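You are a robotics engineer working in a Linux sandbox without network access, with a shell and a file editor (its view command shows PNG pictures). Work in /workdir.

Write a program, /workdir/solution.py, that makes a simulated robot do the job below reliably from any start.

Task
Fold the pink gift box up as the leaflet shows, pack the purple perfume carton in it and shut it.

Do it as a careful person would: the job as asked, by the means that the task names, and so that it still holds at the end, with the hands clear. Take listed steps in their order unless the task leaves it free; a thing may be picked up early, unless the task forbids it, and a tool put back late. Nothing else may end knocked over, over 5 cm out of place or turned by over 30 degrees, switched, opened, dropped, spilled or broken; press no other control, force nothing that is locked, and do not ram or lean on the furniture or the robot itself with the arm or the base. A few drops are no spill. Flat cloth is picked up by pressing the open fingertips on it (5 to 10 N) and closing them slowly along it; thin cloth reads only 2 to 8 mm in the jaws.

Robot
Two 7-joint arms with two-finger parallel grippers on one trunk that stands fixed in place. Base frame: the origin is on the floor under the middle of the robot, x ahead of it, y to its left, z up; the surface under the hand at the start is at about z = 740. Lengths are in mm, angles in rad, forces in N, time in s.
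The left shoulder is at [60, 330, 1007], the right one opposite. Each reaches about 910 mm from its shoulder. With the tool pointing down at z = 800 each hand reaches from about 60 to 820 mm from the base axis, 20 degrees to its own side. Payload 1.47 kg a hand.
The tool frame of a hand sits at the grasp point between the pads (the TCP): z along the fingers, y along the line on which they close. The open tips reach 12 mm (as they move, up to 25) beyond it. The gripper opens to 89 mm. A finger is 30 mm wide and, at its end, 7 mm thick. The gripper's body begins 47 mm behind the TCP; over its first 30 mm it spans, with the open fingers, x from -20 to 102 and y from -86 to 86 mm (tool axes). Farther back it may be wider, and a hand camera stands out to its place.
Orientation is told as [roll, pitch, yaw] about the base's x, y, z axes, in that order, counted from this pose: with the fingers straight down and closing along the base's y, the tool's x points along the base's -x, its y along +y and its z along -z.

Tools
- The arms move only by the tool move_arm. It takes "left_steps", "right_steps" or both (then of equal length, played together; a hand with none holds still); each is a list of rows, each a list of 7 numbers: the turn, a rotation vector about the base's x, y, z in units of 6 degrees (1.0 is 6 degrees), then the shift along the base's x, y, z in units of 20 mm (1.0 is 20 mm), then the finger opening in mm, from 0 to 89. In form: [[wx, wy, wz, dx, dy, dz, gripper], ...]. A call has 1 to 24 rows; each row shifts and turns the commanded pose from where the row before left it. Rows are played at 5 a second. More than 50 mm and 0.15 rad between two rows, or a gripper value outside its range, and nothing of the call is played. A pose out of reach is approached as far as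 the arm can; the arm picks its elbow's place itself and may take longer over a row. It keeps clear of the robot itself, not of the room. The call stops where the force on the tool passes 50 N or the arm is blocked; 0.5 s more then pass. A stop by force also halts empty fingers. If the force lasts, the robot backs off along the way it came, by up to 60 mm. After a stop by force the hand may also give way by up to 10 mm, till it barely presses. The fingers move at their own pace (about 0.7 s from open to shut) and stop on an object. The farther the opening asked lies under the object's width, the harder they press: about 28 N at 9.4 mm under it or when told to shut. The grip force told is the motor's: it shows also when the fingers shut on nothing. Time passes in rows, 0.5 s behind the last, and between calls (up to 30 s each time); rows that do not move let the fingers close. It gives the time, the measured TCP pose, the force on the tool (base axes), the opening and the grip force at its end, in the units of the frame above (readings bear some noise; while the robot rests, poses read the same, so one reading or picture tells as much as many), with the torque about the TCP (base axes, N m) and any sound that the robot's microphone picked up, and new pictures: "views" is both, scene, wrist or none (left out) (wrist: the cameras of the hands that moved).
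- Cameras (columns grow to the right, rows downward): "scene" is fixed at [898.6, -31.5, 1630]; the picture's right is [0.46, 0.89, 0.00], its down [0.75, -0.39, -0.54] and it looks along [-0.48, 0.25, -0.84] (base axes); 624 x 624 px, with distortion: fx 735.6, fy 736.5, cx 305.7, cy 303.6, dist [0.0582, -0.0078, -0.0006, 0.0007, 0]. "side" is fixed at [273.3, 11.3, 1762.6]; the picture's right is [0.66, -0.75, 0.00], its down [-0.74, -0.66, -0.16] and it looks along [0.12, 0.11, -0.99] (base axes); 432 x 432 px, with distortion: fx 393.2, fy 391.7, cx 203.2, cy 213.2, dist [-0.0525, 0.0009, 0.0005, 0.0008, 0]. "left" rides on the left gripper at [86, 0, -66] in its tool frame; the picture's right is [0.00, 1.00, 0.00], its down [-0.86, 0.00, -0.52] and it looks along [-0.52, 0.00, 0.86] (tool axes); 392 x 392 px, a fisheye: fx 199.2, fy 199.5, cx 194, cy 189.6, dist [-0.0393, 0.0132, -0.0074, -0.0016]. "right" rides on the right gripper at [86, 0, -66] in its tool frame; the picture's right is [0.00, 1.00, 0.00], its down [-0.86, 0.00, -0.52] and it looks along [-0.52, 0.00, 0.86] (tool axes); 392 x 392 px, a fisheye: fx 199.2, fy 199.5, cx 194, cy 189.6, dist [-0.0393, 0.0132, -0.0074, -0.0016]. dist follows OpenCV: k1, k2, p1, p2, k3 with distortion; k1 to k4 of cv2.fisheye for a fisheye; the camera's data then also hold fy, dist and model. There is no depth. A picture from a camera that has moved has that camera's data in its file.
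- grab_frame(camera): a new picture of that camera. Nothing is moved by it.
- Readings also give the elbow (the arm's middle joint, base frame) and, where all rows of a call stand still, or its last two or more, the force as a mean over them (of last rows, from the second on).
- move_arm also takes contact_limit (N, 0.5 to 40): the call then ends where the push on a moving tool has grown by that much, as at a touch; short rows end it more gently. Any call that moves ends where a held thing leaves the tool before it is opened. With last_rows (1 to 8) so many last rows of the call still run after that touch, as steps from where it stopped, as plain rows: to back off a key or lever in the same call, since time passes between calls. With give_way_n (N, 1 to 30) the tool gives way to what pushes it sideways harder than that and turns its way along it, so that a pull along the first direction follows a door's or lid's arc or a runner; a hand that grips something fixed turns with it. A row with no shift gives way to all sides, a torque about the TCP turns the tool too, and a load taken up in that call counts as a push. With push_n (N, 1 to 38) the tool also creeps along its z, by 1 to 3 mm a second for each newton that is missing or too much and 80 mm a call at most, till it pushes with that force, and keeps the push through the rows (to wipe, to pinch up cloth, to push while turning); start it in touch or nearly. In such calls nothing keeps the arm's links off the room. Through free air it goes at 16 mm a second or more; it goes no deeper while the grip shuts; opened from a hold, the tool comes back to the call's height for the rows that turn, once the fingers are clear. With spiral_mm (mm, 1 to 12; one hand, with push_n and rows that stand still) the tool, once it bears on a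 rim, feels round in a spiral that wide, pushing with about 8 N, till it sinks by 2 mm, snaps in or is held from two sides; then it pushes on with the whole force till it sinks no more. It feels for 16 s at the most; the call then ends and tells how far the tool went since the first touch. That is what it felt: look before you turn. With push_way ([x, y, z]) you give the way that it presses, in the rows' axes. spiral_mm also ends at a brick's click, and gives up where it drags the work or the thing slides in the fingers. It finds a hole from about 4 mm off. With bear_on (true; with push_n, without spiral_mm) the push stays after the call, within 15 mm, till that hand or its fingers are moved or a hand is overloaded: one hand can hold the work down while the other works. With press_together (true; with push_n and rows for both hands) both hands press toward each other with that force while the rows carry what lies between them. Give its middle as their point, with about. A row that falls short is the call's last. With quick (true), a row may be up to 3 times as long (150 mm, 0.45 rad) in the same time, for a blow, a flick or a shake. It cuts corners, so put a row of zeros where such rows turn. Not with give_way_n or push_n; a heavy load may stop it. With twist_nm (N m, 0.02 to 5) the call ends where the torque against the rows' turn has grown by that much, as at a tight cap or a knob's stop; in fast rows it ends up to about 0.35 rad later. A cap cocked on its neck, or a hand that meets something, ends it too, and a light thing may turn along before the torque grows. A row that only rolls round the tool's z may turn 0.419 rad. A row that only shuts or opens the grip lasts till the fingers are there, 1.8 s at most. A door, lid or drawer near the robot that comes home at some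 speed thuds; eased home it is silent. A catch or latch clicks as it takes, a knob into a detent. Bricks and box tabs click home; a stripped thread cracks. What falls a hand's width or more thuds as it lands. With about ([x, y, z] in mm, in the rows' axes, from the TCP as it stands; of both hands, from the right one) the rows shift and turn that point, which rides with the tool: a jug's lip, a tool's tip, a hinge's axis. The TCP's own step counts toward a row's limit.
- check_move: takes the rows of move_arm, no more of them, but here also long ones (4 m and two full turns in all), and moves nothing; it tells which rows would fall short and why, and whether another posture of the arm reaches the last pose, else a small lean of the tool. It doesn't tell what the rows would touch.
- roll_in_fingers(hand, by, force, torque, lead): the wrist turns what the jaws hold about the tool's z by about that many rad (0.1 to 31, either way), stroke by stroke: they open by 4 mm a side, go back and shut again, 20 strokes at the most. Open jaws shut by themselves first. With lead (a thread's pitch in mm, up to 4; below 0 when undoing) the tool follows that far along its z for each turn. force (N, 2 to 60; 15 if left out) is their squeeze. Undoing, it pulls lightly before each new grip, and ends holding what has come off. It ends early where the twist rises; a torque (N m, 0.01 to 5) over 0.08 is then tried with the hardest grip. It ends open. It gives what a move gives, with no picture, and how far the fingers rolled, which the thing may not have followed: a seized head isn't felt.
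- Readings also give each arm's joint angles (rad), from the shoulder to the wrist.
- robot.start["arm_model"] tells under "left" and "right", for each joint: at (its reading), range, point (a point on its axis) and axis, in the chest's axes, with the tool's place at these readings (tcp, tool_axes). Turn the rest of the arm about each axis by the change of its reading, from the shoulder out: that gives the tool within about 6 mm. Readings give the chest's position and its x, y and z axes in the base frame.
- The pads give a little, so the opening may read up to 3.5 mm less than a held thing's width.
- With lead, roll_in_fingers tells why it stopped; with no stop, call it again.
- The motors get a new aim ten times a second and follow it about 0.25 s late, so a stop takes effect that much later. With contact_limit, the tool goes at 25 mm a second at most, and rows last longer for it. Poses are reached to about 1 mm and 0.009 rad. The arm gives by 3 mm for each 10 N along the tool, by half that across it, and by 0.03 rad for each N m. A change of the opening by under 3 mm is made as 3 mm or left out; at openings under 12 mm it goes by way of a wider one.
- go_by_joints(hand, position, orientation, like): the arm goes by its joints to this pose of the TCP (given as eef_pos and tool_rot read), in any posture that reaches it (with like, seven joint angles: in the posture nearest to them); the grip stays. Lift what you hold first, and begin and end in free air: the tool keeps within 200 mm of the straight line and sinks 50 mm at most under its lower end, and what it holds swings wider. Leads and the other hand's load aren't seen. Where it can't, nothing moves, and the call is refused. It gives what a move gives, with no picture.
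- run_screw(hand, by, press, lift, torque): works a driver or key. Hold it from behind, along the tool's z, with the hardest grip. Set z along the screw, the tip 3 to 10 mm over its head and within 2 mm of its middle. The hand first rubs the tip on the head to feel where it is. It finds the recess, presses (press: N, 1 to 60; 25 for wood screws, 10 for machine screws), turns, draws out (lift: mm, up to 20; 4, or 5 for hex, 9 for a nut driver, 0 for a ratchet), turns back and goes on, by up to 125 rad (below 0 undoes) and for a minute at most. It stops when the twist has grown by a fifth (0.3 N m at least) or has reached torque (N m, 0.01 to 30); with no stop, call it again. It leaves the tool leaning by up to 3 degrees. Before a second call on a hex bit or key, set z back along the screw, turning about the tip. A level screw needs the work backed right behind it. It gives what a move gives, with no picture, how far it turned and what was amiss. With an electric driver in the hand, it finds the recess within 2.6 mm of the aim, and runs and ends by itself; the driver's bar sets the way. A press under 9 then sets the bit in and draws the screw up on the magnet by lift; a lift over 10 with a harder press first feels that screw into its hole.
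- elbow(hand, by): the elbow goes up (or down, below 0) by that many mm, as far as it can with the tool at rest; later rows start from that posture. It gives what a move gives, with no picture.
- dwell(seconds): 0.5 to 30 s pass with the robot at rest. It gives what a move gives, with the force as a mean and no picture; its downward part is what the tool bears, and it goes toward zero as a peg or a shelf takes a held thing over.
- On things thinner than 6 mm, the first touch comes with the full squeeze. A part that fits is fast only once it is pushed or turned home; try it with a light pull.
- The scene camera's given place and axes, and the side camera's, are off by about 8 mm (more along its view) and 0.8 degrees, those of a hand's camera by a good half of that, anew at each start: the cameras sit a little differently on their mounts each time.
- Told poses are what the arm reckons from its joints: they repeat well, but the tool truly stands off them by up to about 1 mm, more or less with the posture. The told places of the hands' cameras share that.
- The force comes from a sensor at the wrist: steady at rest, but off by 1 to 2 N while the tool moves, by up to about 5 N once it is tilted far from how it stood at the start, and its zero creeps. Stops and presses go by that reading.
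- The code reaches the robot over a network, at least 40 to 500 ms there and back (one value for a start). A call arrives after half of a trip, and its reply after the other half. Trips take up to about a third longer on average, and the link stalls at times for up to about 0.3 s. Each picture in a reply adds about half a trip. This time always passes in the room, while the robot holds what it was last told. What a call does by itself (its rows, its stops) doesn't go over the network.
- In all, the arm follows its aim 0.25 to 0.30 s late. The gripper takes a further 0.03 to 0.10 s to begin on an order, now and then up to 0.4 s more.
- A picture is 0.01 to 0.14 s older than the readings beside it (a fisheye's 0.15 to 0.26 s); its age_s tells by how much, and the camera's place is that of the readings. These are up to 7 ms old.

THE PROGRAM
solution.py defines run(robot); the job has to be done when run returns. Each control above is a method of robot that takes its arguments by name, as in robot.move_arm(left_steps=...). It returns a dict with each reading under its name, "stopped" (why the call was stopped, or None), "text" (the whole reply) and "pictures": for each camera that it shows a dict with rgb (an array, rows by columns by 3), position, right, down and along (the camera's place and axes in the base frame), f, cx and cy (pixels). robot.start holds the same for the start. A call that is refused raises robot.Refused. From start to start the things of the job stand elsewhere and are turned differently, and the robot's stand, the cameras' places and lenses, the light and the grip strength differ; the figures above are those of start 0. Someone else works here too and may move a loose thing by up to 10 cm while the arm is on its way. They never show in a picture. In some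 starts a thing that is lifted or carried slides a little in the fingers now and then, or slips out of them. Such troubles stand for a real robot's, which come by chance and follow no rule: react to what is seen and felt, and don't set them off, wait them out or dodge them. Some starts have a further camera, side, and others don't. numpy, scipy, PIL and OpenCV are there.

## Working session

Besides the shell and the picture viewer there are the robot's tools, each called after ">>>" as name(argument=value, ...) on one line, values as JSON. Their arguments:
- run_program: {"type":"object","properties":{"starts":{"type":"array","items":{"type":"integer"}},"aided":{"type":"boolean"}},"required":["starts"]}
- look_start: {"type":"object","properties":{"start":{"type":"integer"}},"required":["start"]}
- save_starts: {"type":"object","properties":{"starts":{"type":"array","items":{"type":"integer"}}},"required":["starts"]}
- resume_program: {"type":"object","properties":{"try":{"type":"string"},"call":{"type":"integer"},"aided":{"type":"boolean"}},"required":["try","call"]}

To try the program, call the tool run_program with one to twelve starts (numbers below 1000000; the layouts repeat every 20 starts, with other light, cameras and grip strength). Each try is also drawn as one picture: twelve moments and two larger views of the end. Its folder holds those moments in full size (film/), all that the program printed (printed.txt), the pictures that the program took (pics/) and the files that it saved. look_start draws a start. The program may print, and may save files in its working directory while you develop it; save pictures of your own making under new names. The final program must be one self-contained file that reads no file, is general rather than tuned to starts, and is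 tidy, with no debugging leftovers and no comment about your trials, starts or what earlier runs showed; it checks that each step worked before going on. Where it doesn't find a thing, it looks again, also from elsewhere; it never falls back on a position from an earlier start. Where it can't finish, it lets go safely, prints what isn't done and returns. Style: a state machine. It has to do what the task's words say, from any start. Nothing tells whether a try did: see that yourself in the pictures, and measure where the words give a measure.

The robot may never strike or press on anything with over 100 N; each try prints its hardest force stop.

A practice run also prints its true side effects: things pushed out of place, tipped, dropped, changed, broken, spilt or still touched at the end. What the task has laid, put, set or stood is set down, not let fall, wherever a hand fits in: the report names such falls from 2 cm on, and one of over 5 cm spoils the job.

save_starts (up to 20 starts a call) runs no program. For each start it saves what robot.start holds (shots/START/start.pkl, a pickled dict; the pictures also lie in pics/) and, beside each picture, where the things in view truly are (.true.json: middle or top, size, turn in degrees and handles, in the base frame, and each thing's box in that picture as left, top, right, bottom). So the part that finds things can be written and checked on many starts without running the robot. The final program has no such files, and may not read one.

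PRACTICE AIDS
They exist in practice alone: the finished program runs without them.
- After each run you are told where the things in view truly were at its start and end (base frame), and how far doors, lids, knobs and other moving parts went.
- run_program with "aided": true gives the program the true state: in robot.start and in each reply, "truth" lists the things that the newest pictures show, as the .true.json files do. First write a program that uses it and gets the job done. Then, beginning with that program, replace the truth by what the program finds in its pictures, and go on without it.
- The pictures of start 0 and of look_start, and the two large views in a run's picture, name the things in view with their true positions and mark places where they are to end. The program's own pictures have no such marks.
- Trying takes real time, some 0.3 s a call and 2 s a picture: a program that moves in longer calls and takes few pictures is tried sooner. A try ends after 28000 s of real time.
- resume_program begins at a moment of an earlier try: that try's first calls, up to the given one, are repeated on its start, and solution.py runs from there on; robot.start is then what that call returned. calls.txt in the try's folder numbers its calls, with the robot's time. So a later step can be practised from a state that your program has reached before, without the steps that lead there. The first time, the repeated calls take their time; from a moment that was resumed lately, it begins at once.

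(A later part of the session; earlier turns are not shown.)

```bash
cd /workdir; for f in r1 r2 r3 r4 r5 r6 r7 geo cam; do echo "# $f"; cat dev/$f.py; done; cat dev/mk.sh dev/lg; cat dev/mont.py; ls runs | tail -15
```

```text
# r1
def run(robot):
    g = Rig(robot); g.box_from_truth()
    for h in HANDS: g.go(h, rest(g, h))
    locate(g); park_carton(g); locate(g); print(carton(g))
    square(g, (470, 50)); locate(g); print(g.o, g.parts["pink gift box"]["yaw"])
    crease_back(g); o, B = g.o, g.B; locate(g, "creased")
    if g.parts["back wall"]["now"] < 11: return
    back_wall(g); locate(g, "back")
    front_wall(g); locate(g, "front")
    if g.parts["front wall"]["now"] < 11: return
    ears(g, "right"); locate(g, "ears")
    ears(g, "left"); locate(g, "ears")
# r2
def run(robot):
    g = Rig(robot); locate(g)
    deepen(g)
    front_wall(g); locate(g, "front")
    for h in ("right", "left"):
        hold_in(g, OTHER[h]); fold_ears(g, h); unhold(g, OTHER[h]); locate(g, "ears")
    print("EARS DONE", g.rep["clock"])
    hold_far(g, "right"); locate(g)
    seat_ears(g, "left")
    if not any(peel3(g, "left", -1, (0, -1, 0)) for _ in range(3)): return
    steer(g, "left")
    if g.parts["left outer wall"]["now"] > 30: roll_in(g, "left")
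    locate(g, "side")
# r3
def run(robot):
    g = Rig(robot); locate(g)
    seat_ears(g, "left")
    if not any(peel3(g, "left", -1, (0, -1, 0)) for _ in range(3)): return
    steer(g, "left")
    if g.parts["left outer wall"]["now"] > 30: roll_in(g, "left")
    locate(g, "side")
# r4
def run(robot):
    g = Rig(robot); locate(g); h = "left"; s = -1; cam = (0, -1, 0)
    P = lambda x, z: g.pose((s * x, 0, z), D, cam, 0)
    g.play(left=[P(103, 70), P(107, 55)], mm=5, settle=2); chain(g, h, "low")
    for n, a in ((6, 10), (12, 20), (16, 35), (20, 45)):
        press(g, h, g.B @ V(-s * cd(a), 0, -sd(a)), n, 10); chain(g, h, f"push {n}")
    g.play(left=[g.shift(h, (s * 3, 0, 10)), P(88, 70)], settle=2); chain(g, h, "over")
    g.play(left=P(85, 62), settle=2, loaded=True); chain(g, h, "on")
    for n in (10, 20):
        press(g, h, -Z, n, 10); chain(g, h, f"top {n}")
    g.play(left=[P(85, 70), P(95, 80)], settle=2); chain(g, h, "up")
# r5
def run(robot):
    g = Rig(robot); locate(g); h = "left"; s = -1; cam = (0, -1, 0)
    F = lambda x, z, op: g.pose((s * (x + op / 2), 0, z), D, cam, op)
    def Q(b, c, r, shape):
        e = V(-sd(b + c), cd(b + c)); n = V(cd(b + c), sd(b + c))
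        p = V(92.8, 54.6) + 7 * V(-sd(b), cd(b)) + e * r + 1.5 * n
        corner = V(np.interp(b + c, (80, 100), (-4.5, shape[0][0])), 0)
        low = min((V(*k) - corner) @ n for k in shape)
        return p - corner - n * low
    shut = ((4.5, 0), (-4.5, 0), (-10.5, 7), (10.5, 7)); one = ((0, 0), (-4.5, 0), (-10.5, 7))
    x, z = Q(4, 29, 9, shut); print(x, z)
    g.play(left=[F(x + 1, z + 4, 0), F(x + 1, z, 0)], mm=4, settle=1)
    last = V(4, 29, 9); way = []
    for k in ((14, 42, 9), (30, 45, 9), (50, 45, 10), (70, 45, 11), (90, 47, 13), (100, 52, 14)):
        for t in np.linspace(last, k, 4)[1:]:
            x, z = Q(*t, shut); way.append(F(x, z, 0)); print(t, x, z)
        last = V(*k)
    g.play(left=way, settle=1, loaded=True); chain(g, h, "swept")
    g.play(left=[F(72, 52, 0), F(76, 64, 0)], mm=5, settle=1); chain(g, h, "back")
    g.play(left=[F(77, 64, op) for op in (15, 30, 45, 60)], settle=2); chain(g, h, "open")
    for x, z, op in ((77, 48, 60), (68, 45, 42), (58, 38, 39), (63, 26, 33)):
        g.play(left=F(x, z, op), mm=5, settle=2, loaded=True); chain(g, h, f"{x} {z} {op}")
    unhold(g, "right")
    for op, z in ((26, 22), (20, 20), (15, 20), (12, 20), (0, 20)):
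        g.play(**{h: [F(min(96 - op, 89.75 - op / 2), z, op)] * 2}, settle=3, loaded=True); chain(g, h, f"pinch {op}")
    g.play(**{h: F(89.75 - 13, 20, 26)}, settle=3); chain(g, h, "let go")
    g.play(**{h: F(89.75 - 40, 20, 80)}, settle=3); chain(g, h, "wide")
    g.play(**{h: g.shift(h, (0, 0, 100))}); g.go(h, rest(g, h)); locate(g, "end")
# r6
def run(robot):
    g = Rig(robot); locate(g)
    side(g, "right", False)
# r7
def run(robot):
    g = Rig(robot); locate(g); pack(g)
    if np.linalg.norm(g.L(g.parts["purple perfume carton"]["centre"])[:2]) > 30: return
    shut(g, "left"); locate(g, "shut")
# geo
import numpy as np, cv2
from scipy.spatial.transform import Rotation as Rot
import sys; sys.path.insert(0,'/workdir/dev')
exec(open('/workdir/dev/lib.py').read().split('class Rig')[0])
def sd(a): return np.sin(np.radians(a))
def cd(a): return np.cos(np.radians(a))
def lean(x=0, y=0): return unit(V(-np.tan(np.radians(x)), -np.tan(np.radians(y)), -1))
def rect(x0,x1,y0,y1): return [(x0,y0),(x1,y0),(x1,y1),(x0,y1)]
# name: parent, hinge point, outward direction, outline
PAN={'base':(None,None,None,rect(-93,93,-54,54)),
 'front':('base',(0,-54),(0,-1),rect(-90,90,-107.3,-54)),
 'back':('base',(0,54),(0,1),rect(-90,90,54,107)),
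 'lid':('back',(0,107),(0,1),rect(-82,82,107,211.6)),
 'tuck':('lid',(0,211.6),(0,1),[(-82,211.6),(82,211.6),(82,245),(70,258),(-70,258),(-82,245)])}
for s,n in((-1,'L'),(1,'R')):
    for t,w in((-1,'front'),(1,'back')):
        PAN[n+w+'ear']=(w,(s*90,0),(s,0),[(s*a,t*b) for a,b in[(90,57),(135,57),(139.5,62),(139.5,89.5),(115,104),(90,105)]])
    PAN[n+'wing']=('lid',(s*82,0),(s,0),[(s*a,b) for a,b in[(82,112),(100,116),(114,127),(123,141),(126.7,157),(126.7,190),(82,208)]])
    PAN[n+'A']=('base',(s*93.2,0),(s,0),rect(s*93.2,s*146.3,-55.5,55.5))
    PAN[n+'B']=(n+'A',(s*146.3,0),(s,0),rect(s*146.3,s*153.2,-52,52))
    PAN[n+'C']=(n+'B',(s*153.2,0),(s,0),[(s*153.2,-51.3),(s*204.6,-48.5),(s*204.6,48.5),(s*153.2,51.3)])
def place(ang):
    T={'base':(np.eye(3),np.zeros(3))}
    for n,(p,h,o,_) in PAN.items():
        if p is None: continue
        R=rot(np.cross(V(*o,0),Z),ang.get(n,0)); h=V(*h,1.5); A,t=T[p]
        T[n]=(A@R,t+A@(h-R@h))
    return T
def hand(op):
    """Surface points; origin at the middle of the tips, tool axes."""
    P=[]
    def slab(b0,b1,x0,x1,f,step=4):
        for b in np.linspace(b0,b1,int((b1-b0)/step)+2):
            y0,y1=f(b)
            for x in np.linspace(x0,x1,int((x1-x0)/step)+2): P.extend([(x,y0,-b),(x,y1,-b)])
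            for y in np.linspace(y0,y1,int(abs(y1-y0)/step)+2):
                P.extend([(x0,y,-b),(x1,y,-b)])
                if b in(b0,b1): P.extend((x,y,-b) for x in np.linspace(x0,x1,int((x1-x0)/step)+2))
    r=reach(op)
    for s in(-1,1):
        slab(0,7,-15,15,lambda b:(s*op/2,s*(op/2+4.5+6*b/7)),3)
        slab(7,36,-15,15,lambda b:(s*op/2,s*(op/2+10.5)))
        slab(36,65,-16,16,lambda b:(s*op/2,s*(op/2+12+29*(b-36)/29)))
        slab(65,r+90,-18,18,lambda b:(0,s*np.interp(b,[65,r+90],[op/2+41,52])),6)
    slab(r+47,r+77,-20,20,lambda b:(-52,52),8); slab(r+77,r+230,-40,40,lambda b:(-52,52),10)
    slab(r+47,r+100,58,102,lambda b:(-22,22),8); slab(r+90,r+125,30,100,lambda b:(-22,22),10)
    return np.array(P)
_H={}
def cloud(tip,z,x,op=0,skip=0):
    if op not in _H: _H[op]=hand(op)
    H=_H[op]; H=H[H[:,2]<=-skip]
    return H@frame(z,x).T+V(*tip)
def polydist(Q,poly):
    poly=np.array(poly,float); a=poly; b=np.roll(poly,-1,0); d=b-a
    w=Q[:,None]-a; t=np.clip((w*d).sum(-1)/(d*d).sum(-1),0,1)
    e=np.linalg.norm(w-t[...,None]*d,axis=-1).min(1)
    c=d[:,0]*w[...,1]-d[:,1]*w[...,0]
    return np.where((c>=0).all(1)|(c<=0).all(1),0,e)
def clear(P,ang,names=None):
    T=place(ang); out={}
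    for n in names or PAN:
        R,t=T[n]; Q=(P-t)@R
        out[n]=float(np.hypot(polydist(Q[:,:2],PAN[n][3]),Q[:,2]-1.5).min()-1.5)
    return out
def worst(P,ang,names=None,k=3):
    c=clear(P,ang,names); c['table']=P[:,2].min()
    return ' '.join(f'{n}={c[n]:.0f}' for n in sorted(c,key=c.get)[:k])
def between(P,Q):
    from scipy.spatial import cKDTree
    return cKDTree(P).query(Q)[0].min()
# cam
import numpy as np, cv2, json, pickle
def load(path):
    c=json.load(open(path[:-4]+'.json')); c={k:(np.array(v) if isinstance(v,list) else v) for k,v in c.items()}
    c['rgb']=cv2.imread(path)[:,:,::-1].copy(); return c
def project(c,P):
    d=np.asarray(P,float)-c['position']; x,y,z=d@c['right'],d@c['down'],d@c['along']; k=c['dist']
    if c['model']=='fisheye':
        r=np.hypot(x,y)+1e-9; t=np.arctan2(r,z); s=t*(1+k[0]*t**2+k[1]*t**4+k[2]*t**6+k[3]*t**8)/r; u,v=x*s,y*s
    else:
        a,b=x/z,y/z; r2=a*a+b*b; s=1+k[0]*r2+k[1]*r2**2+k[4]*r2**3
        u=a*s+2*k[2]*a*b+k[3]*(r2+2*a*a); v=b*s+k[2]*(r2+2*b*b)+2*k[3]*a*b
    return np.stack([c['f']*u+c['cx'],c['fy']*v+c['cy']],-1)
def topview(c,xr,yr,step,z=741.5):
    xs=np.arange(xr[1],xr[0],-step); ys=np.arange(yr[1],yr[0],-step)
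    P=np.stack([*np.meshgrid(xs,ys,indexing='ij'),np.full((len(xs),len(ys)),z)],-1)
    uv=project(c,P).astype(np.float32)
    return cv2.remap(c['rgb'],uv[...,0],uv[...,1],cv2.INTER_LINEAR)
#!/bin/bash
cat /workdir/dev/lib.py "$@" > /workdir/solution.py
python3 -m py_compile /workdir/solution.py
#!/bin/bash
for d in $(ls -d /workdir/runs/*/ | tail -${1:-1}); do echo $d; cat $d/log.txt; done
#!/usr/bin/env python3
"""mont.py out cols size files...  (file[:x0,y0,x1,y1])"""
import sys, cv2, numpy as np, os
out, cols, size = sys.argv[1], int(sys.argv[2]), int(sys.argv[3])
ims=[]
for f in sys.argv[4:]:
    c=None
    if ':' in f: f,c=f.split(':'); c=[int(v) for v in c.split(',')]
    im=cv2.imread(f)
    if c: im=im[c[1]:c[3],c[0]:c[2]]
    k=size/im.shape[1]
    im=cv2.resize(im,(size,int(round(im.shape[0]*k))),interpolation=cv2.INTER_CUBIC if k>1 else cv2.INTER_AREA)
    cv2.putText(im,os.path.basename(f)[:-4],(4,16),0,0.5,(0,255,255),1,cv2.LINE_AA)
    ims.append(im)
H=max(i.shape[0] for i in ims)
ims=[np.pad(i,((0,H-i.shape[0]),(0,0),(0,0))) for i in ims]
while len(ims)%cols: ims.append(np.zeros_like(ims[0]))
cv2.imwrite(out,np.vstack([np.hstack(ims[k:k+cols]) for k in range(0,len(ims),cols)]),[cv2.IMWRITE_JPEG_QUALITY,90])
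047_start3
048_start3
049_start3
050_start3
051_start3
052_start3
053_start3
054_start3
055_start3
056_start3
057_start3
058_start3
059_start3
060_start3
061_start3
```

```bash
cd /workdir; for r in 045 051 054 055; do echo "== $r"; cut -c1-220 runs/${r}_start3/log.txt | head -70; done
```

```text
== 045
  >  BW=51 LOW=1 lid=1 ROW=1 TF=1 box (array([463.,  58.,   1.]), -89.0, 0)
pinch          t=171 L tip[-62.  146.4 115. ] F[ 0.5  1.4 -0.7] w2.9
  > moved BW=82 FW=1 LFE=1 LOW=1 lid=6 ROW=1 TF=0 box (array([-1., -6.,  2.]), -90.0, 0)
  > 140 BW=135 FW=1 LBE=-1 LFE=1 lid=6 TF=-0 box (array([-1., -2.,  2.]), -90.0, 0)
[  0.7  -1.8 -10.4 160.4 102.6  59.  -35.3]
   OFF right 5.6 0.014
  > taken BW=139 FW=1 LBE=-6 LFE=1 lid=1 RBE=-6 TF=-0 box (array([-1., -2.,  1.]), -90.0, 0)
               t=192 L tip[-62.4 -59.3  95.2] F[-1.7 -1.2  1.9] w3.1 R tip[30.2 17.6 36.2] F[0.  3.9 4.3] w0.0
   OFF right 10.7 0.017
  > 158 BW=144 FW=1 LBE=-15 LFE=1 lid=2 RBE=-15 box (array([-1., -4.,  1.]), -90.0, 0)
               t=195 L tip[-63.9 -78.7  66. ] F[-1.1  1.2 -1.2] w54.4 R tip[29.6 13.5 32. ] F[0.8 3.7 9.4] w0.0
  > pressed BW=155 FW=1 LFE=1 lid=2 RBE=-49 box (array([-1., -4.,  1.]), -90.0, 0)
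               t=199 L tip[-64.  -78.7  66.1] F[-1.   1.2 -1.3] w54.4 R tip[29.1 10.2 23.1] F[-0.4  7.  24.2] w0.0
repinched      t=204 L tip[-62.  -67.4  82.3] F[-1.2 -1.2 -1.4] w4.0 R tip[30.2  7.  22.6] F[-1.8  2.8 14.4] w0.0
   OFF right 24.8 0.029
  > upright BW=92 FW=1 LBE=-32 LFE=1 LLW=1 LOW=1 lid=-3 RBE=-32 TF=0 box (array([2., 8., 6.]), -89.0, 2)
   OFF left 4.7 0.005
  > tipped BW=79 FW=1 LBE=-25 LFE=1 LOW=1 lid=-10 RFE=1 ROW=1 box (array([ 4., 11., 15.]), -90.0, 10)
tipped         t=228 L tip[-60.  128.  132.1] F[2.2 2.3 6.5] w3.1 R tip[  39.4 -150.6   39.5] F[ 0.3 -0.3  0. ] w0.0
{'pink gift box': (array([ 4., 11., 15.]), 10), 'front wall': (array([  5., -68.,  29.]), None)}
  > laid BW=89 FW=1 LBE=-24 LFE=1 LOW=1 lid=-4 RBE=-32 RFE=1 ROW=1 box (array([ 1.,  9., 11.]), -88.0, 10)
hold           t=250 L tip[-25.3  24.6   4.3] F[ 1.3 -1.  25.2] w0.0 R tip[ 35.7 -98.5   6.3] F[ 0.7 -0.9 -5.2] w0.0
  > pressed BW=85 FW=25 LBE=-24 LFE=1 LOW=1 lid=-4 RBE=-32 RFE=1 ROW=1 box (array([1.2, 5. , 1. ]), -87.0, 0)
front 70   [ 38.8 -77.7  36.6] F [ 0.5 -3.  -3.9] w 0.0 [62.0]
front 100  [ 38.3 -53.6  42.9] F [ 0.1 -4.2 -4.2] w 0.0 [93.0]
front 130  [ 37.8 -29.9  37.5] F [ 0.2 -4.   0.7] w 0.0 [123.5]
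   OFF right 7.4 0.011
front 156  [ 37.4 -18.3  28. ] F [ 4.4 -7.2  9. ] w 0.0 [142.7]
pressed    [ 37.3 -11.6  15.9] F [ 4.4 -7.6 30.6] w 0.0 [161.6, -78.9]
  > front LBE=-24 LFE=-41 RBE=-32 RFE=-41 box (array([-1.1, -0.9,  1. ]), -86.0, 0)
hold           t=297 L tip[-12.4  -3.2   2.9] F[-1.3 -1.3 24.2] w0.0
ear 0      [123.6  71.7  16.9] F [ 0.2  1.2 -0.4] w 0.0 [2.7, 84.1]
ear 168    [60.4 32.  18.1] F [ 0.7 -0.3  0.3] w 0.0 [162.9, 81.4]
ear 0      [123.3 -71.7  17.2] F [ 0.4 -0.  -0.4] w 0.0 [-3.3, 89.9]
ear 168    [ 59.9 -31.4  19.3] F [ 0.6  1.2 -0.3] w 0.0 [165.1, 81.0]
  > ears LBE=-24 LFE=-41 RBE=84 RFE=86 box (array([-0.1, -1. ,  1. ]), -86.0, 0)
hold           t=361 R tip[13.3 -4.1  2.6] F[ 5.1 -3.8 25.6] w0.0
ear 0      [-123.7   71.2   16.9] F [ 0.1  1.8 -0.9] w 0.0 [3.0, 82.0]
ear 168    [-59.7  32.4  17.7] F [-0.7  0.1 -0.2] w 0.0 [165.2, 82.1]
ear 0      [-123.9  -71.5   17.2] F [-0.6  0.5 -0.7] w 0.0 [4.0, 81.9]
ear 168    [-61.2 -31.4  18.6] F [-0.9  1.8  0. ] w 0.0 [164.8, 81.4]
  > ears LBE=85 LFE=86 RBE=84 RFE=86 box (array([ 0.9, -1.1,  1. ]), -86.0, 0)
EARS DONE 419.0
hold           t=435 R tip[42.4 -3.4  7.8] F[ 1.7 -2.1 23.2] w0.0
  >  BW=82 FW=81 LBE=85 LFE=86 lid=-4 RBE=84 RFE=86 box (array([0., 0., 1.]), -86.0, 0)
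seat      [-91.8   1.1  53.6] F [0.  0.3 4.6] w 80.0 ABC [0.0, -0.0, -0.0] ears 86.3 86.2 walls 82.1 78.3 [0. 0. 1.]
   OFF left 4.1 0.019
drawn     [-91.6   2.3  51.2] F [-0.5  0.9  5.4] w 52.4 ABC [0.0, -0.0, -0.0] ears 85.8 90.2 walls 89.2 86.6 [0. 0. 1.]
seated    [-92.6   0.1 120.7] F [0.  0.4 0.2] w 51.6 ABC [None, None, None] ears 85.8 85.4 walls 89.2 83.6 [0. 0. 1.]
p1 [-203.9    0.7    0.8] [-6.9  0.6  2.7]
peeled    [-198.9    0.2   44.1] F [0.5 0.4 0.2] w 41.5 ABC [0.1, -0.5, 23.9] ears 85.8 85.4 walls 89.2 83.6 [0. 0. 1.]
free      [-143.9   -0.7  120.1] F [-0.3  0.2  0.3] w 30.4 ABC [38.3, 1.4, 24.9] ears None None walls 88.8 83.6 [0. 0. 1.]
r1        [-130.4    0.9   66.4] F [-0.8  0.9 -0.3] w 0.0 ABC [64.2, 2.0, 25.9] ears 86.9 85.4 walls 88.5 83.6 [0. 0. 1.]
up        [-94.7  -0.1  80.2] F [-0.2  0.5  0.7] w 0.0 ABC [87.4, 3.6, 29.1] ears 89.2 89.0 walls 88.5 83.6 [0. 0. 1.]
open      [-113.4    0.2   80. ] F [-0.4  0.4  0.9] w 43.6 ABC [88.1, 4.8, 32.9] ears 89.3 89.1 walls 88.5 83.6 [0. 0. 1.]
over 60   [-86.    0.1  78.6] F [-1.3  0.6  1.6] w 43.9 ABC [90.5, 11.8, 48.2] ears 90.0 90.1 walls 88.5 83.6 [0. 0. 1.]
over 90   [-73.7  -0.4  59.9] F [-0.7  1.   2.5] w 44.4 ABC [90.5, 15.6, 74.0] ears 90.1 90.1 walls 88.5 83.6 [0. 0. 1.]
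over 120  [-75.8  -0.7  39. ] F [ 0.2 -0.2  2.1] w 41.5 ABC [90.0, 13.1, 108.9] ears 89.5 89.5 walls 88.5 83.6 [0. 0. 1.]
over 145  [-80.1  -0.5  26.7] F [2.3 1.1 1.3] w 31.2 ABC [88.8, 12.1, 130.7] ears 89.4 89.2 walls 88.5 83.7 [0. 0. 1.]
pinch 22  [-83.6   0.7  23.4] F [1.2 1.1 4.7] w 22.3 ABC [90.5, 20.1, 134.7] ears 90.0 89.9 walls 88.5 84.0 [0. 0. 1.]
pinch 15  [-87.3   0.7  22.1] F [0.9 1.  2.8] w 16.8 ABC [90.5, 36.3, 129.1] ears 90.0 89.9 walls 88.5 84.2 [-1.   0.1  2. ]
pinch 0   [-90.6   0.4  21.8] F [-0.9  0.3  3. ] w 11.2 ABC [90.6, 51.8, 124.3] ears 90.0 90.0 walls 88.5 84.4 [-1.   0.1  2. ]
   OFF left 5.4 0.006
down 16   [-89.4  -0.1  20.8] F [ 0.2 -4.3 14.1] w 9.2 ABC [90.5, 59.0, 120.4] ears 89.9 89.9 walls 88.6 84.5 [ 0.9 -1.1  2. ]
   OFF left 10.8 0.008
down 10   [-89.2   0.1  20.2] F [ 0.6 -9.6 26.8] w 9.2 ABC [90.5, 60.4, 119.1] ears 89.9 89.9 walls 88.6 84.5 [ 0.9 -1.1  2. ]
   OFF left 12.5 0.008
down 4    [-89.1   1.9  15.8] F [ 0.5 -7.3 27.9] w 9.2 ABC [90.4, 61.4, 118.2] ears 89.8 89.9 walls 88.7 84.5 [ 1.  -0.1  2. ]
let go    [-89.6   0.3  11.1] F [ 0.1  0.2 -0.2] w 26.8 ABC [88.6, 44.9, 113.1] ears 89.4 89.3 walls 88.6 84.5 [-7.9  1.6  5. ]
wide      [-89.5   0.   15.2] F [0.  0.5 0.6] w 80.0 ABC [57.6, 32.3, 80.3] ears 86.2 85.4 walls 88.6 84.5 [-6.9  1.5  1. ]
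== 051
  >  LBE=85 LFE=86 RBE=84 RFE=86 box (array([511., 138.,   1.]), -86.0, 0)
hold           t=435 R tip[43.2 -3.2  7.8] F[ 2.4 -3.9 24.4] w0.0
  >  BW=82 FW=81 LBE=85 LFE=86 lid=-4 RBE=84 RFE=86 box (array([0., 0., 1.]), -86.0, 0)
seat      [-91.5   1.3  53.8] F [0.1 0.4 4.4] w 80.0 ABC [0.0, -0.0, -0.0] ears 86.3 86.6 walls 81.5 78.2 [0. 0. 1.]
   OFF left 4.9 0.013
drawn     [-91.    2.9  51.7] F [-0.   1.4  5.1] w 52.8 ABC [0.0, -0.0, -0.0] ears 85.8 90.1 walls 88.1 86.5 [0. 0. 1.]
seated    [-91.9  -0.1 120.9] F [ 0.2  0.3 -0.2] w 52.0 ABC [None, None, None] ears 85.8 85.4 walls 88.1 83.2 [0. 0. 1.]
p1 [-203.6    0.1    0.9] [-6.8 -1.   3.8]
peeled    [-198.9   -0.1   45.2] F [0.2 0.4 0.2] w 42.0 ABC [0.1, -0.5, 24.1] ears 85.8 85.4 walls 88.1 83.2 [0. 0. 1.]
free      [-143.5   -0.5  121.1] F [0.  0.3 0.3] w 29.5 ABC [37.0, 1.4, 25.1] ears None None walls 87.9 83.2 [0. 0. 1.]
swept     [-69.5   0.7  45.6] F [1.4 0.3 5.5] w 0.0 ABC [89.8, 86.3, 46.7] ears 89.5 89.5 walls 87.6 83.6 [0. 0. 1.]
tilt      [-103.8    0.4   51.8] F [-0.4  0.7  0.3] w 60.0 ABC [65.6, 65.4, 35.8] ears 86.6 85.4 walls 87.5 83.8 [0. 0. 1.]
(62, 63, 37, 25) [-79.4   0.2  54.3] F [-1.4  0.2  0.7] w 35.2 ABC [88.5, 55.7, 31.2] ears 89.3 89.2 walls 87.4 83.8 [0. 0. 1.]
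(56, 42, 41, 10) [-75.9   0.3  38.2] F [ 0.1 -0.   1.4] w 41.2 ABC [88.5, 77.2, 39.4] ears 89.3 89.2 walls 87.4 83.8 [0. 0. 1.]
(63, 26, 33, 0) [-79.6  -0.   25.9] F [0.2 0.7 1.9] w 33.1 ABC [88.1, 91.0, 50.7] ears 89.3 89.4 walls 87.4 84.0 [0. 0. 1.]
pinch 24  [-84.    0.8  21.4] F [1.3 0.6 2.1] w 23.2 ABC [88.7, 96.5, 60.5] ears 89.3 89.3 walls 87.4 85.6 [0. 0. 1.]
pinch 15  [-87.9   1.   20.7] F [ 1.4 -0.6  4.8] w 18.4 ABC [88.7, 85.6, 79.6] ears 89.3 89.3 walls 87.4 85.6 [-2.   0.1  1. ]
pinch 0   [-90.7   0.7  20.8] F [0.  1.5 3.8] w 9.2 ABC [89.9, 71.7, 108.4] ears 89.5 89.5 walls 87.1 85.6 [0. 0. 2.]
let go    [-90.6   0.3  75.4] F [0.2 0.2 0.2] w 30.4 ABC [89.6, 77.4, 101.6] ears 89.5 89.4 walls 87.1 85.6 [0. 0. 1.]
   HEARD heard: click, click
top 10    [-88.3  -1.2  56.7] F [ 1.5 -1.3 10.4] w 0.0 ABC [89.5, 80.8, 98.3] ears 89.4 89.4 walls 87.8 87.6 [0. 0. 2.]
top 20    [-87.9  -1.1  55.4] F [ 1.4 -4.  20.9] w 0.0 ABC [89.5, 92.9, 87.6] ears 89.4 89.4 walls 88.0 88.0 [0. 0. 2.]
top 28    [-88.   -1.   55.2] F [ 2.3 -4.  29.9] w 0.0 ABC [89.5, 95.0, 85.4] ears 89.4 89.4 walls 88.0 88.0 [0. 0. 2.]
  > side LBE=89 LFE=89 LIW=85 LLW=-1 LOW=90 LWT=95 RBE=84 RFE=86 box (array([-1. ,  0.1,  2. ]), -86.0, 0)
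LEFT DONE 574.9
hold           t=590 L tip[-41.6  -4.    8.1] F[ 1.3 -2.5 23.2] w0.0
  >  BW=88 FW=88 LBE=89 LFE=89 LIW=86 LLW=-1 LOW=90 LWT=94 lid=-5 RBE=84 RFE=86 box (array([0., 0., 1.]), -86.0, 0)
seat      [92.   0.5 52.3] F [ 0.6 -0.5  1.8] w 80.0 ABC [0.3, 0.0, -0.0] ears 85.5 84.0 walls 88.1 84.9 [0. 0. 1.]
   OFF right 4.2 0.011
drawn     [92.1  2.  51. ] F [0.1 0.7 4.1] w 50.4 ABC [0.3, 0.0, -0.0] ears 85.7 88.0 walls 89.5 87.4 [0. 0. 1.]
seated    [ 92.5   0.6 120.7] F [ 0.7  0.6 -0.1] w 52.8 ABC [None, None, None] ears 85.7 84.2 walls 89.5 87.8 [0. 0. 1.]
p1 [203.9   0.2   0.7] [ 6.7 -1.8  4.1]
peeled    [199.   -0.4  44.7] F [ 0.3  0.4 -0.3] w 42.0 ABC [-0.0, 1.4, 24.4] ears 85.7 84.2 walls 89.5 88.1 [-1.   0.1  1. ]
   STOPPED: stopped in row 5 (right hand): the arm was blocked; the commanded pose is now the measured one
   STOPPED: stopped in row 2 (right hand): the arm was blocked (forearm on something outside); the commanded pose is now t
   STOPPED: stopped in row 3 (right hand): the arm was blocked (forearm on something outside); the commanded pose is now t
   STOPPED: stopped in row 2 (right hand): the arm was blocked (forearm on something outside); the commanded pose is now t
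   STOPPED: stopped in row 2 (right hand): the arm was blocked (forearm on something outside); the commanded pose is now t
free      [144.5  -0.  120.1] F [ 0.5  0.9 -0.2] w 29.5 ABC [None, None, 24.4] ears 85.7 84.2 walls 89.5 88.1 [0.1 1.  1. ]
  > side BW=88 FW=90 LBE=89 LFE=90 LIW=86 LLW=-1 LOW=90 LWT=94 lid=-5 RBE=84 RFE=86 RIW=24 RLW=-1 box (array([0.1, 1. , 1. ]), -86.0, 0)
== 054
  >  FW=88 LIW=85 LLW=-1 LOW=90 LWT=95 lid=-5 RBE=84 RFE=86 box (array([511., 139.,   2.]), -86.0, 0)
hold           t=590 L tip[-41.7  -4.1   8.1] F[ 0.7 -2.4 22.9] w0.0
  >  BW=88 FW=88 LIW=86 LLW=-1 LOW=90 LWT=94 lid=-5 RBE=84 RFE=86 box (array([0., 0., 1.]), -86.0, 0)
p1 [204.2  -0.2   0.6] [ 7.7 -1.6  4.2]
peeled    [198.7   0.2  44.8] F [0.7 0.4 0.1] w 41.5 ABC [-0.0, 1.8, 25.0] ears 85.5 84.1 walls 88.1 88.1 [0. 0. 1.]
under     [153.5 -18.1  45.8] F [ 1.5  0.4 -0.9] w 42.0 ABC [9.0, 7.2, 36.0] ears 85.5 84.1 walls 88.1 88.1 [0. 0. 1.]
steer 40  [150.9 -18.2  66.4] F [ 1.8  0.2 -0.8] w 7.9 ABC [30.1, None, 37.5] ears 85.5 84.0 walls 88.1 88.1 [0. 0. 1.]
steer 70  [120.4 -17.7  87.9] F [ 2.4 -0.8  0.2] w 8.8 ABC [56.2, None, 32.4] ears 85.7 85.7 walls 88.1 88.1 [0. 0. 1.]
steer 96  [ 88.9 -17.8  94.2] F [ 2.3 -1.2  2.9] w 10.3 ABC [79.7, 4.5, 25.2] ears 88.4 None walls 88.1 88.1 [0. 0. 1.]
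   STOPPED: stopped in row 5 (right hand): the held thing left the tool; the commanded pose is now the measured one
free      [233.9 -17.7 133.2] F [ 0.4  0.6 -0.1] w 30.0 ABC [38.4, 2.9, 25.5] ears 85.7 84.2 walls 88.1 88.1 [0. 0. 1.]
swept     [69.2  0.8 44.5] F [-0.1  0.   3. ] w 0.0 ABC [85.8, 83.5, 47.0] ears 89.0 None walls 88.1 88.1 [0. 0. 1.]
tilt      [104.4   0.5  50.9] F [0.7 0.4 0.9] w 60.0 ABC [63.4, 65.6, 37.2] ears 86.6 None walls 88.1 88.1 [0. 0. 1.]
(62, 63, 37, 25) [78.5 -0.3 55.3] F [ 1.4 -0.6  1.1] w 35.2 ABC [88.9, 53.5, 30.7] ears 89.4 None walls 88.1 88.1 [0. 0. 1.]
(56, 42, 41, 10) [76.9 -0.  39.2] F [0.5 0.4 1. ] w 41.2 ABC [86.2, 75.3, 41.3] ears 89.1 None walls 88.1 88.1 [0. 0. 1.]
(63, 26, 33, 0) [79.7 -0.8 26.5] F [0.5 0.6 0.9] w 32.9 ABC [88.4, 93.6, 47.4] ears 89.3 None walls 88.1 88.1 [0. 0. 1.]
pinch 24  [84.3  0.3 23.1] F [-0.9  0.3  2.4] w 23.2 ABC [89.3, 98.5, 57.0] ears 89.4 None walls 88.2 88.2 [0.1 1.  1. ]
pinch 15  [86.8 -0.3 22.2] F [-1.2  0.6  3.3] w 18.4 ABC [88.7, 86.5, 78.2] ears 89.4 None walls 88.2 88.2 [0. 0. 1.]
pinch 0   [87.7  0.1 22.3] F [-0.2 -0.8  5.4] w 16.3 ABC [88.8, 80.4, 87.5] ears 89.4 None walls 88.2 88.2 [0. 0. 1.]
let go    [90.2 -0.4 74. ] F [ 0.8 -0.2 -0.5] w 30.0 ABC [86.1, 74.1, 67.0] ears 89.1 None walls 88.2 88.2 [18.  -0.3 27. ]
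top 10    [92.1 -5.5 33.7] F [0.7 0.6 0.7] w 14.8 ABC [88.9, 78.7, 90.1] ears 89.4 None walls 88.2 88.2 [ 4.8 -3.3  5. ]
top 20    [92.8 -6.3 28.2] F [ 3.6 -2.7 22.3] w 14.4 ABC [89.4, 76.5, 93.0] ears 89.4 None walls 88.2 88.2 [ 4.7 -4.3  1. ]
top 28    [92.7 -6.2 28.1] F [ 4.5 -4.9 29.6] w 14.4 ABC [89.7, 75.9, 93.7] ears 89.5 None walls 88.2 88.2 [ 4.7 -4.3  1. ]
  > side BW=88 FW=88 LBE=89 LIW=86 LOW=90 LWT=94 lid=-5 RFE=90 RIW=107 ROW=90 RWT=73 box (array([129.2, -59.2, 173. ]), -86.0, 1)
== 055
  >  FW=88 LIW=85 LLW=-1 LOW=90 LWT=95 lid=-5 RBE=84 RFE=86 box (array([511., 139.,   2.]), -86.0, 0)
hold           t=590 L tip[-42.   -4.4   7.9] F[-0.7 -3.  23.8] w0.0
  >  BW=88 FW=88 LIW=86 LLW=-1 LOW=90 LWT=94 lid=-5 RBE=84 RFE=86 box (array([0., 0., 1.]), -86.0, 0)
p1 [204.   -0.5   0.5] [ 7.  -1.6  3.9]
peeled    [198.6  -0.4  44.7] F [ 0.9  0.5 -0.3] w 41.5 ABC [-0.0, 0.3, 26.4] ears 85.5 84.1 walls 88.1 88.1 [0. 0. 1.]
under     [153.6 -17.9  45.2] F [ 2.   0.6 -0.5] w 42.0 ABC [9.1, 5.5, 38.0] ears 85.5 84.1 walls 88.1 88.1 [0. 0. 1.]
steer 40  [151.3 -18.5  66.2] F [ 1.8  0.2 -0.8] w 8.4 ABC [29.7, None, 39.9] ears 85.5 84.1 walls 88.1 88.1 [0. 0. 1.]
steer 70  [121.1 -18.2  91.3] F [ 4.8 -2.4  5.2] w 3.6 ABC [68.6, -1.4, 12.9] ears 87.2 87.2 walls 88.1 88.1 [0. 0. 1.]
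steer 96  [ 89.5 -18.2  95.9] F [ 4.6 -2.3  4.6] w 5.2 ABC [90.5, 0.5, 3.3] ears 90.1 None walls 88.1 88.1 [0. 0. 1.]
free      [235.1 -18.3 134. ] F [0.3 0.3 0.3] w 30.0 ABC [45.2, 1.4, 20.1] ears 85.7 84.2 walls 88.1 88.1 [0. 0. 1.]
   OFF right 4.7 0.004
swept     [69.6  1.4 47. ] F [0.2 0.7 3.7] w 0.0 ABC [89.0, 84.8, 42.2] ears 89.4 None walls 88.1 88.1 [0. 0. 1.]
tilt      [102.8   0.   50.8] F [ 0.6 -0.1  1.1] w 60.0 ABC [68.5, 66.6, 32.5] ears 87.2 None walls 88.1 88.1 [0. 0. 1.]
(62, 63, 37, 25) [79.9  0.4 55.3] F [1.1 0.8 1.1] w 37.6 ABC [86.6, 57.9, 27.5] ears 89.1 None walls 88.1 88.1 [0. 0. 1.]
(56, 42, 41, 10) [77.7  0.8 39.1] F [0.7 0.8 1.2] w 40.8 ABC [88.5, 78.5, 37.4] ears 89.3 None walls 88.1 88.1 [0. 0. 1.]
(56, 25, 41, 0) [77.1  0.7 24.9] F [-0.5 -0.7  0.4] w 40.8 ABC [87.7, 91.9, 43.4] ears 89.2 None walls 88.1 88.1 [0. 0. 1.]
(64, 13, 32, 0) [80.6  0.7 13.1] F [-0.5  0.4  1.5] w 31.9 ABC [88.7, 98.2, 53.8] ears 89.4 None walls 88.2 88.2 [0.1 1.  1. ]
pinch 24  [84.5  0.9 10.2] F [ 0.7 -0.  -0.6] w 23.2 ABC [88.7, 89.4, 73.8] ears 89.4 None walls 88.2 88.2 [1.1 1.9 2. ]
   STOPPED: stopped in row 5 (right hand): the held thing left the tool; the commanded pose is now the measured one
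pinch 15  [89.   0.1 10.2] F [ 0.5  0.4 -0.2] w 14.8 ABC [89.5, 79.9, 99.2] ears 89.5 None walls 88.2 88.2 [-0.9  1.1  1. ]
   HEARD heard: click, click
pinch 0   [90.2  0.4 10.4] F [ 1.3 -0.6  2.8] w 9.2 ABC [89.8, 80.8, 99.7] ears 89.5 None walls 88.8 88.8 [0.1 1.  2. ]
let go    [90.5 -0.2 75.3] F [ 0.5  0.3 -0.6] w 30.4 ABC [89.5, 80.8, 98.3] ears 89.5 None walls 89.0 88.9 [0. 0. 1.]
top 10    [88.1 -1.  56.1] F [ 0.7 -0.6 11. ] w 0.0 ABC [90.3, 81.5, 97.7] ears 89.7 None walls 89.3 89.2 [0.1 1.  1. ]
top 20    [87.6 -0.9 54.9] F [ 2.4 -2.9 21.9] w 0.0 ABC [90.5, 92.7, 87.8] ears 90.0 None walls 89.3 89.3 [0.1 1.  1. ]
top 28    [87.5 -0.8 54.7] F [ 2.9 -3.2 29.8] w 0.0 ABC [90.5, 93.9, 86.5] ears 90.0 None walls 89.3 89.3 [0.1 1.  1. ]
  > side BW=89 FW=89 LFE=90 LIW=86 LLW=-1 LOW=90 LWT=94 lid=-5 RFE=90 RIW=86 ROW=90 RWT=93 box (array([0., 0., 1.]), -86.0, 0)
```

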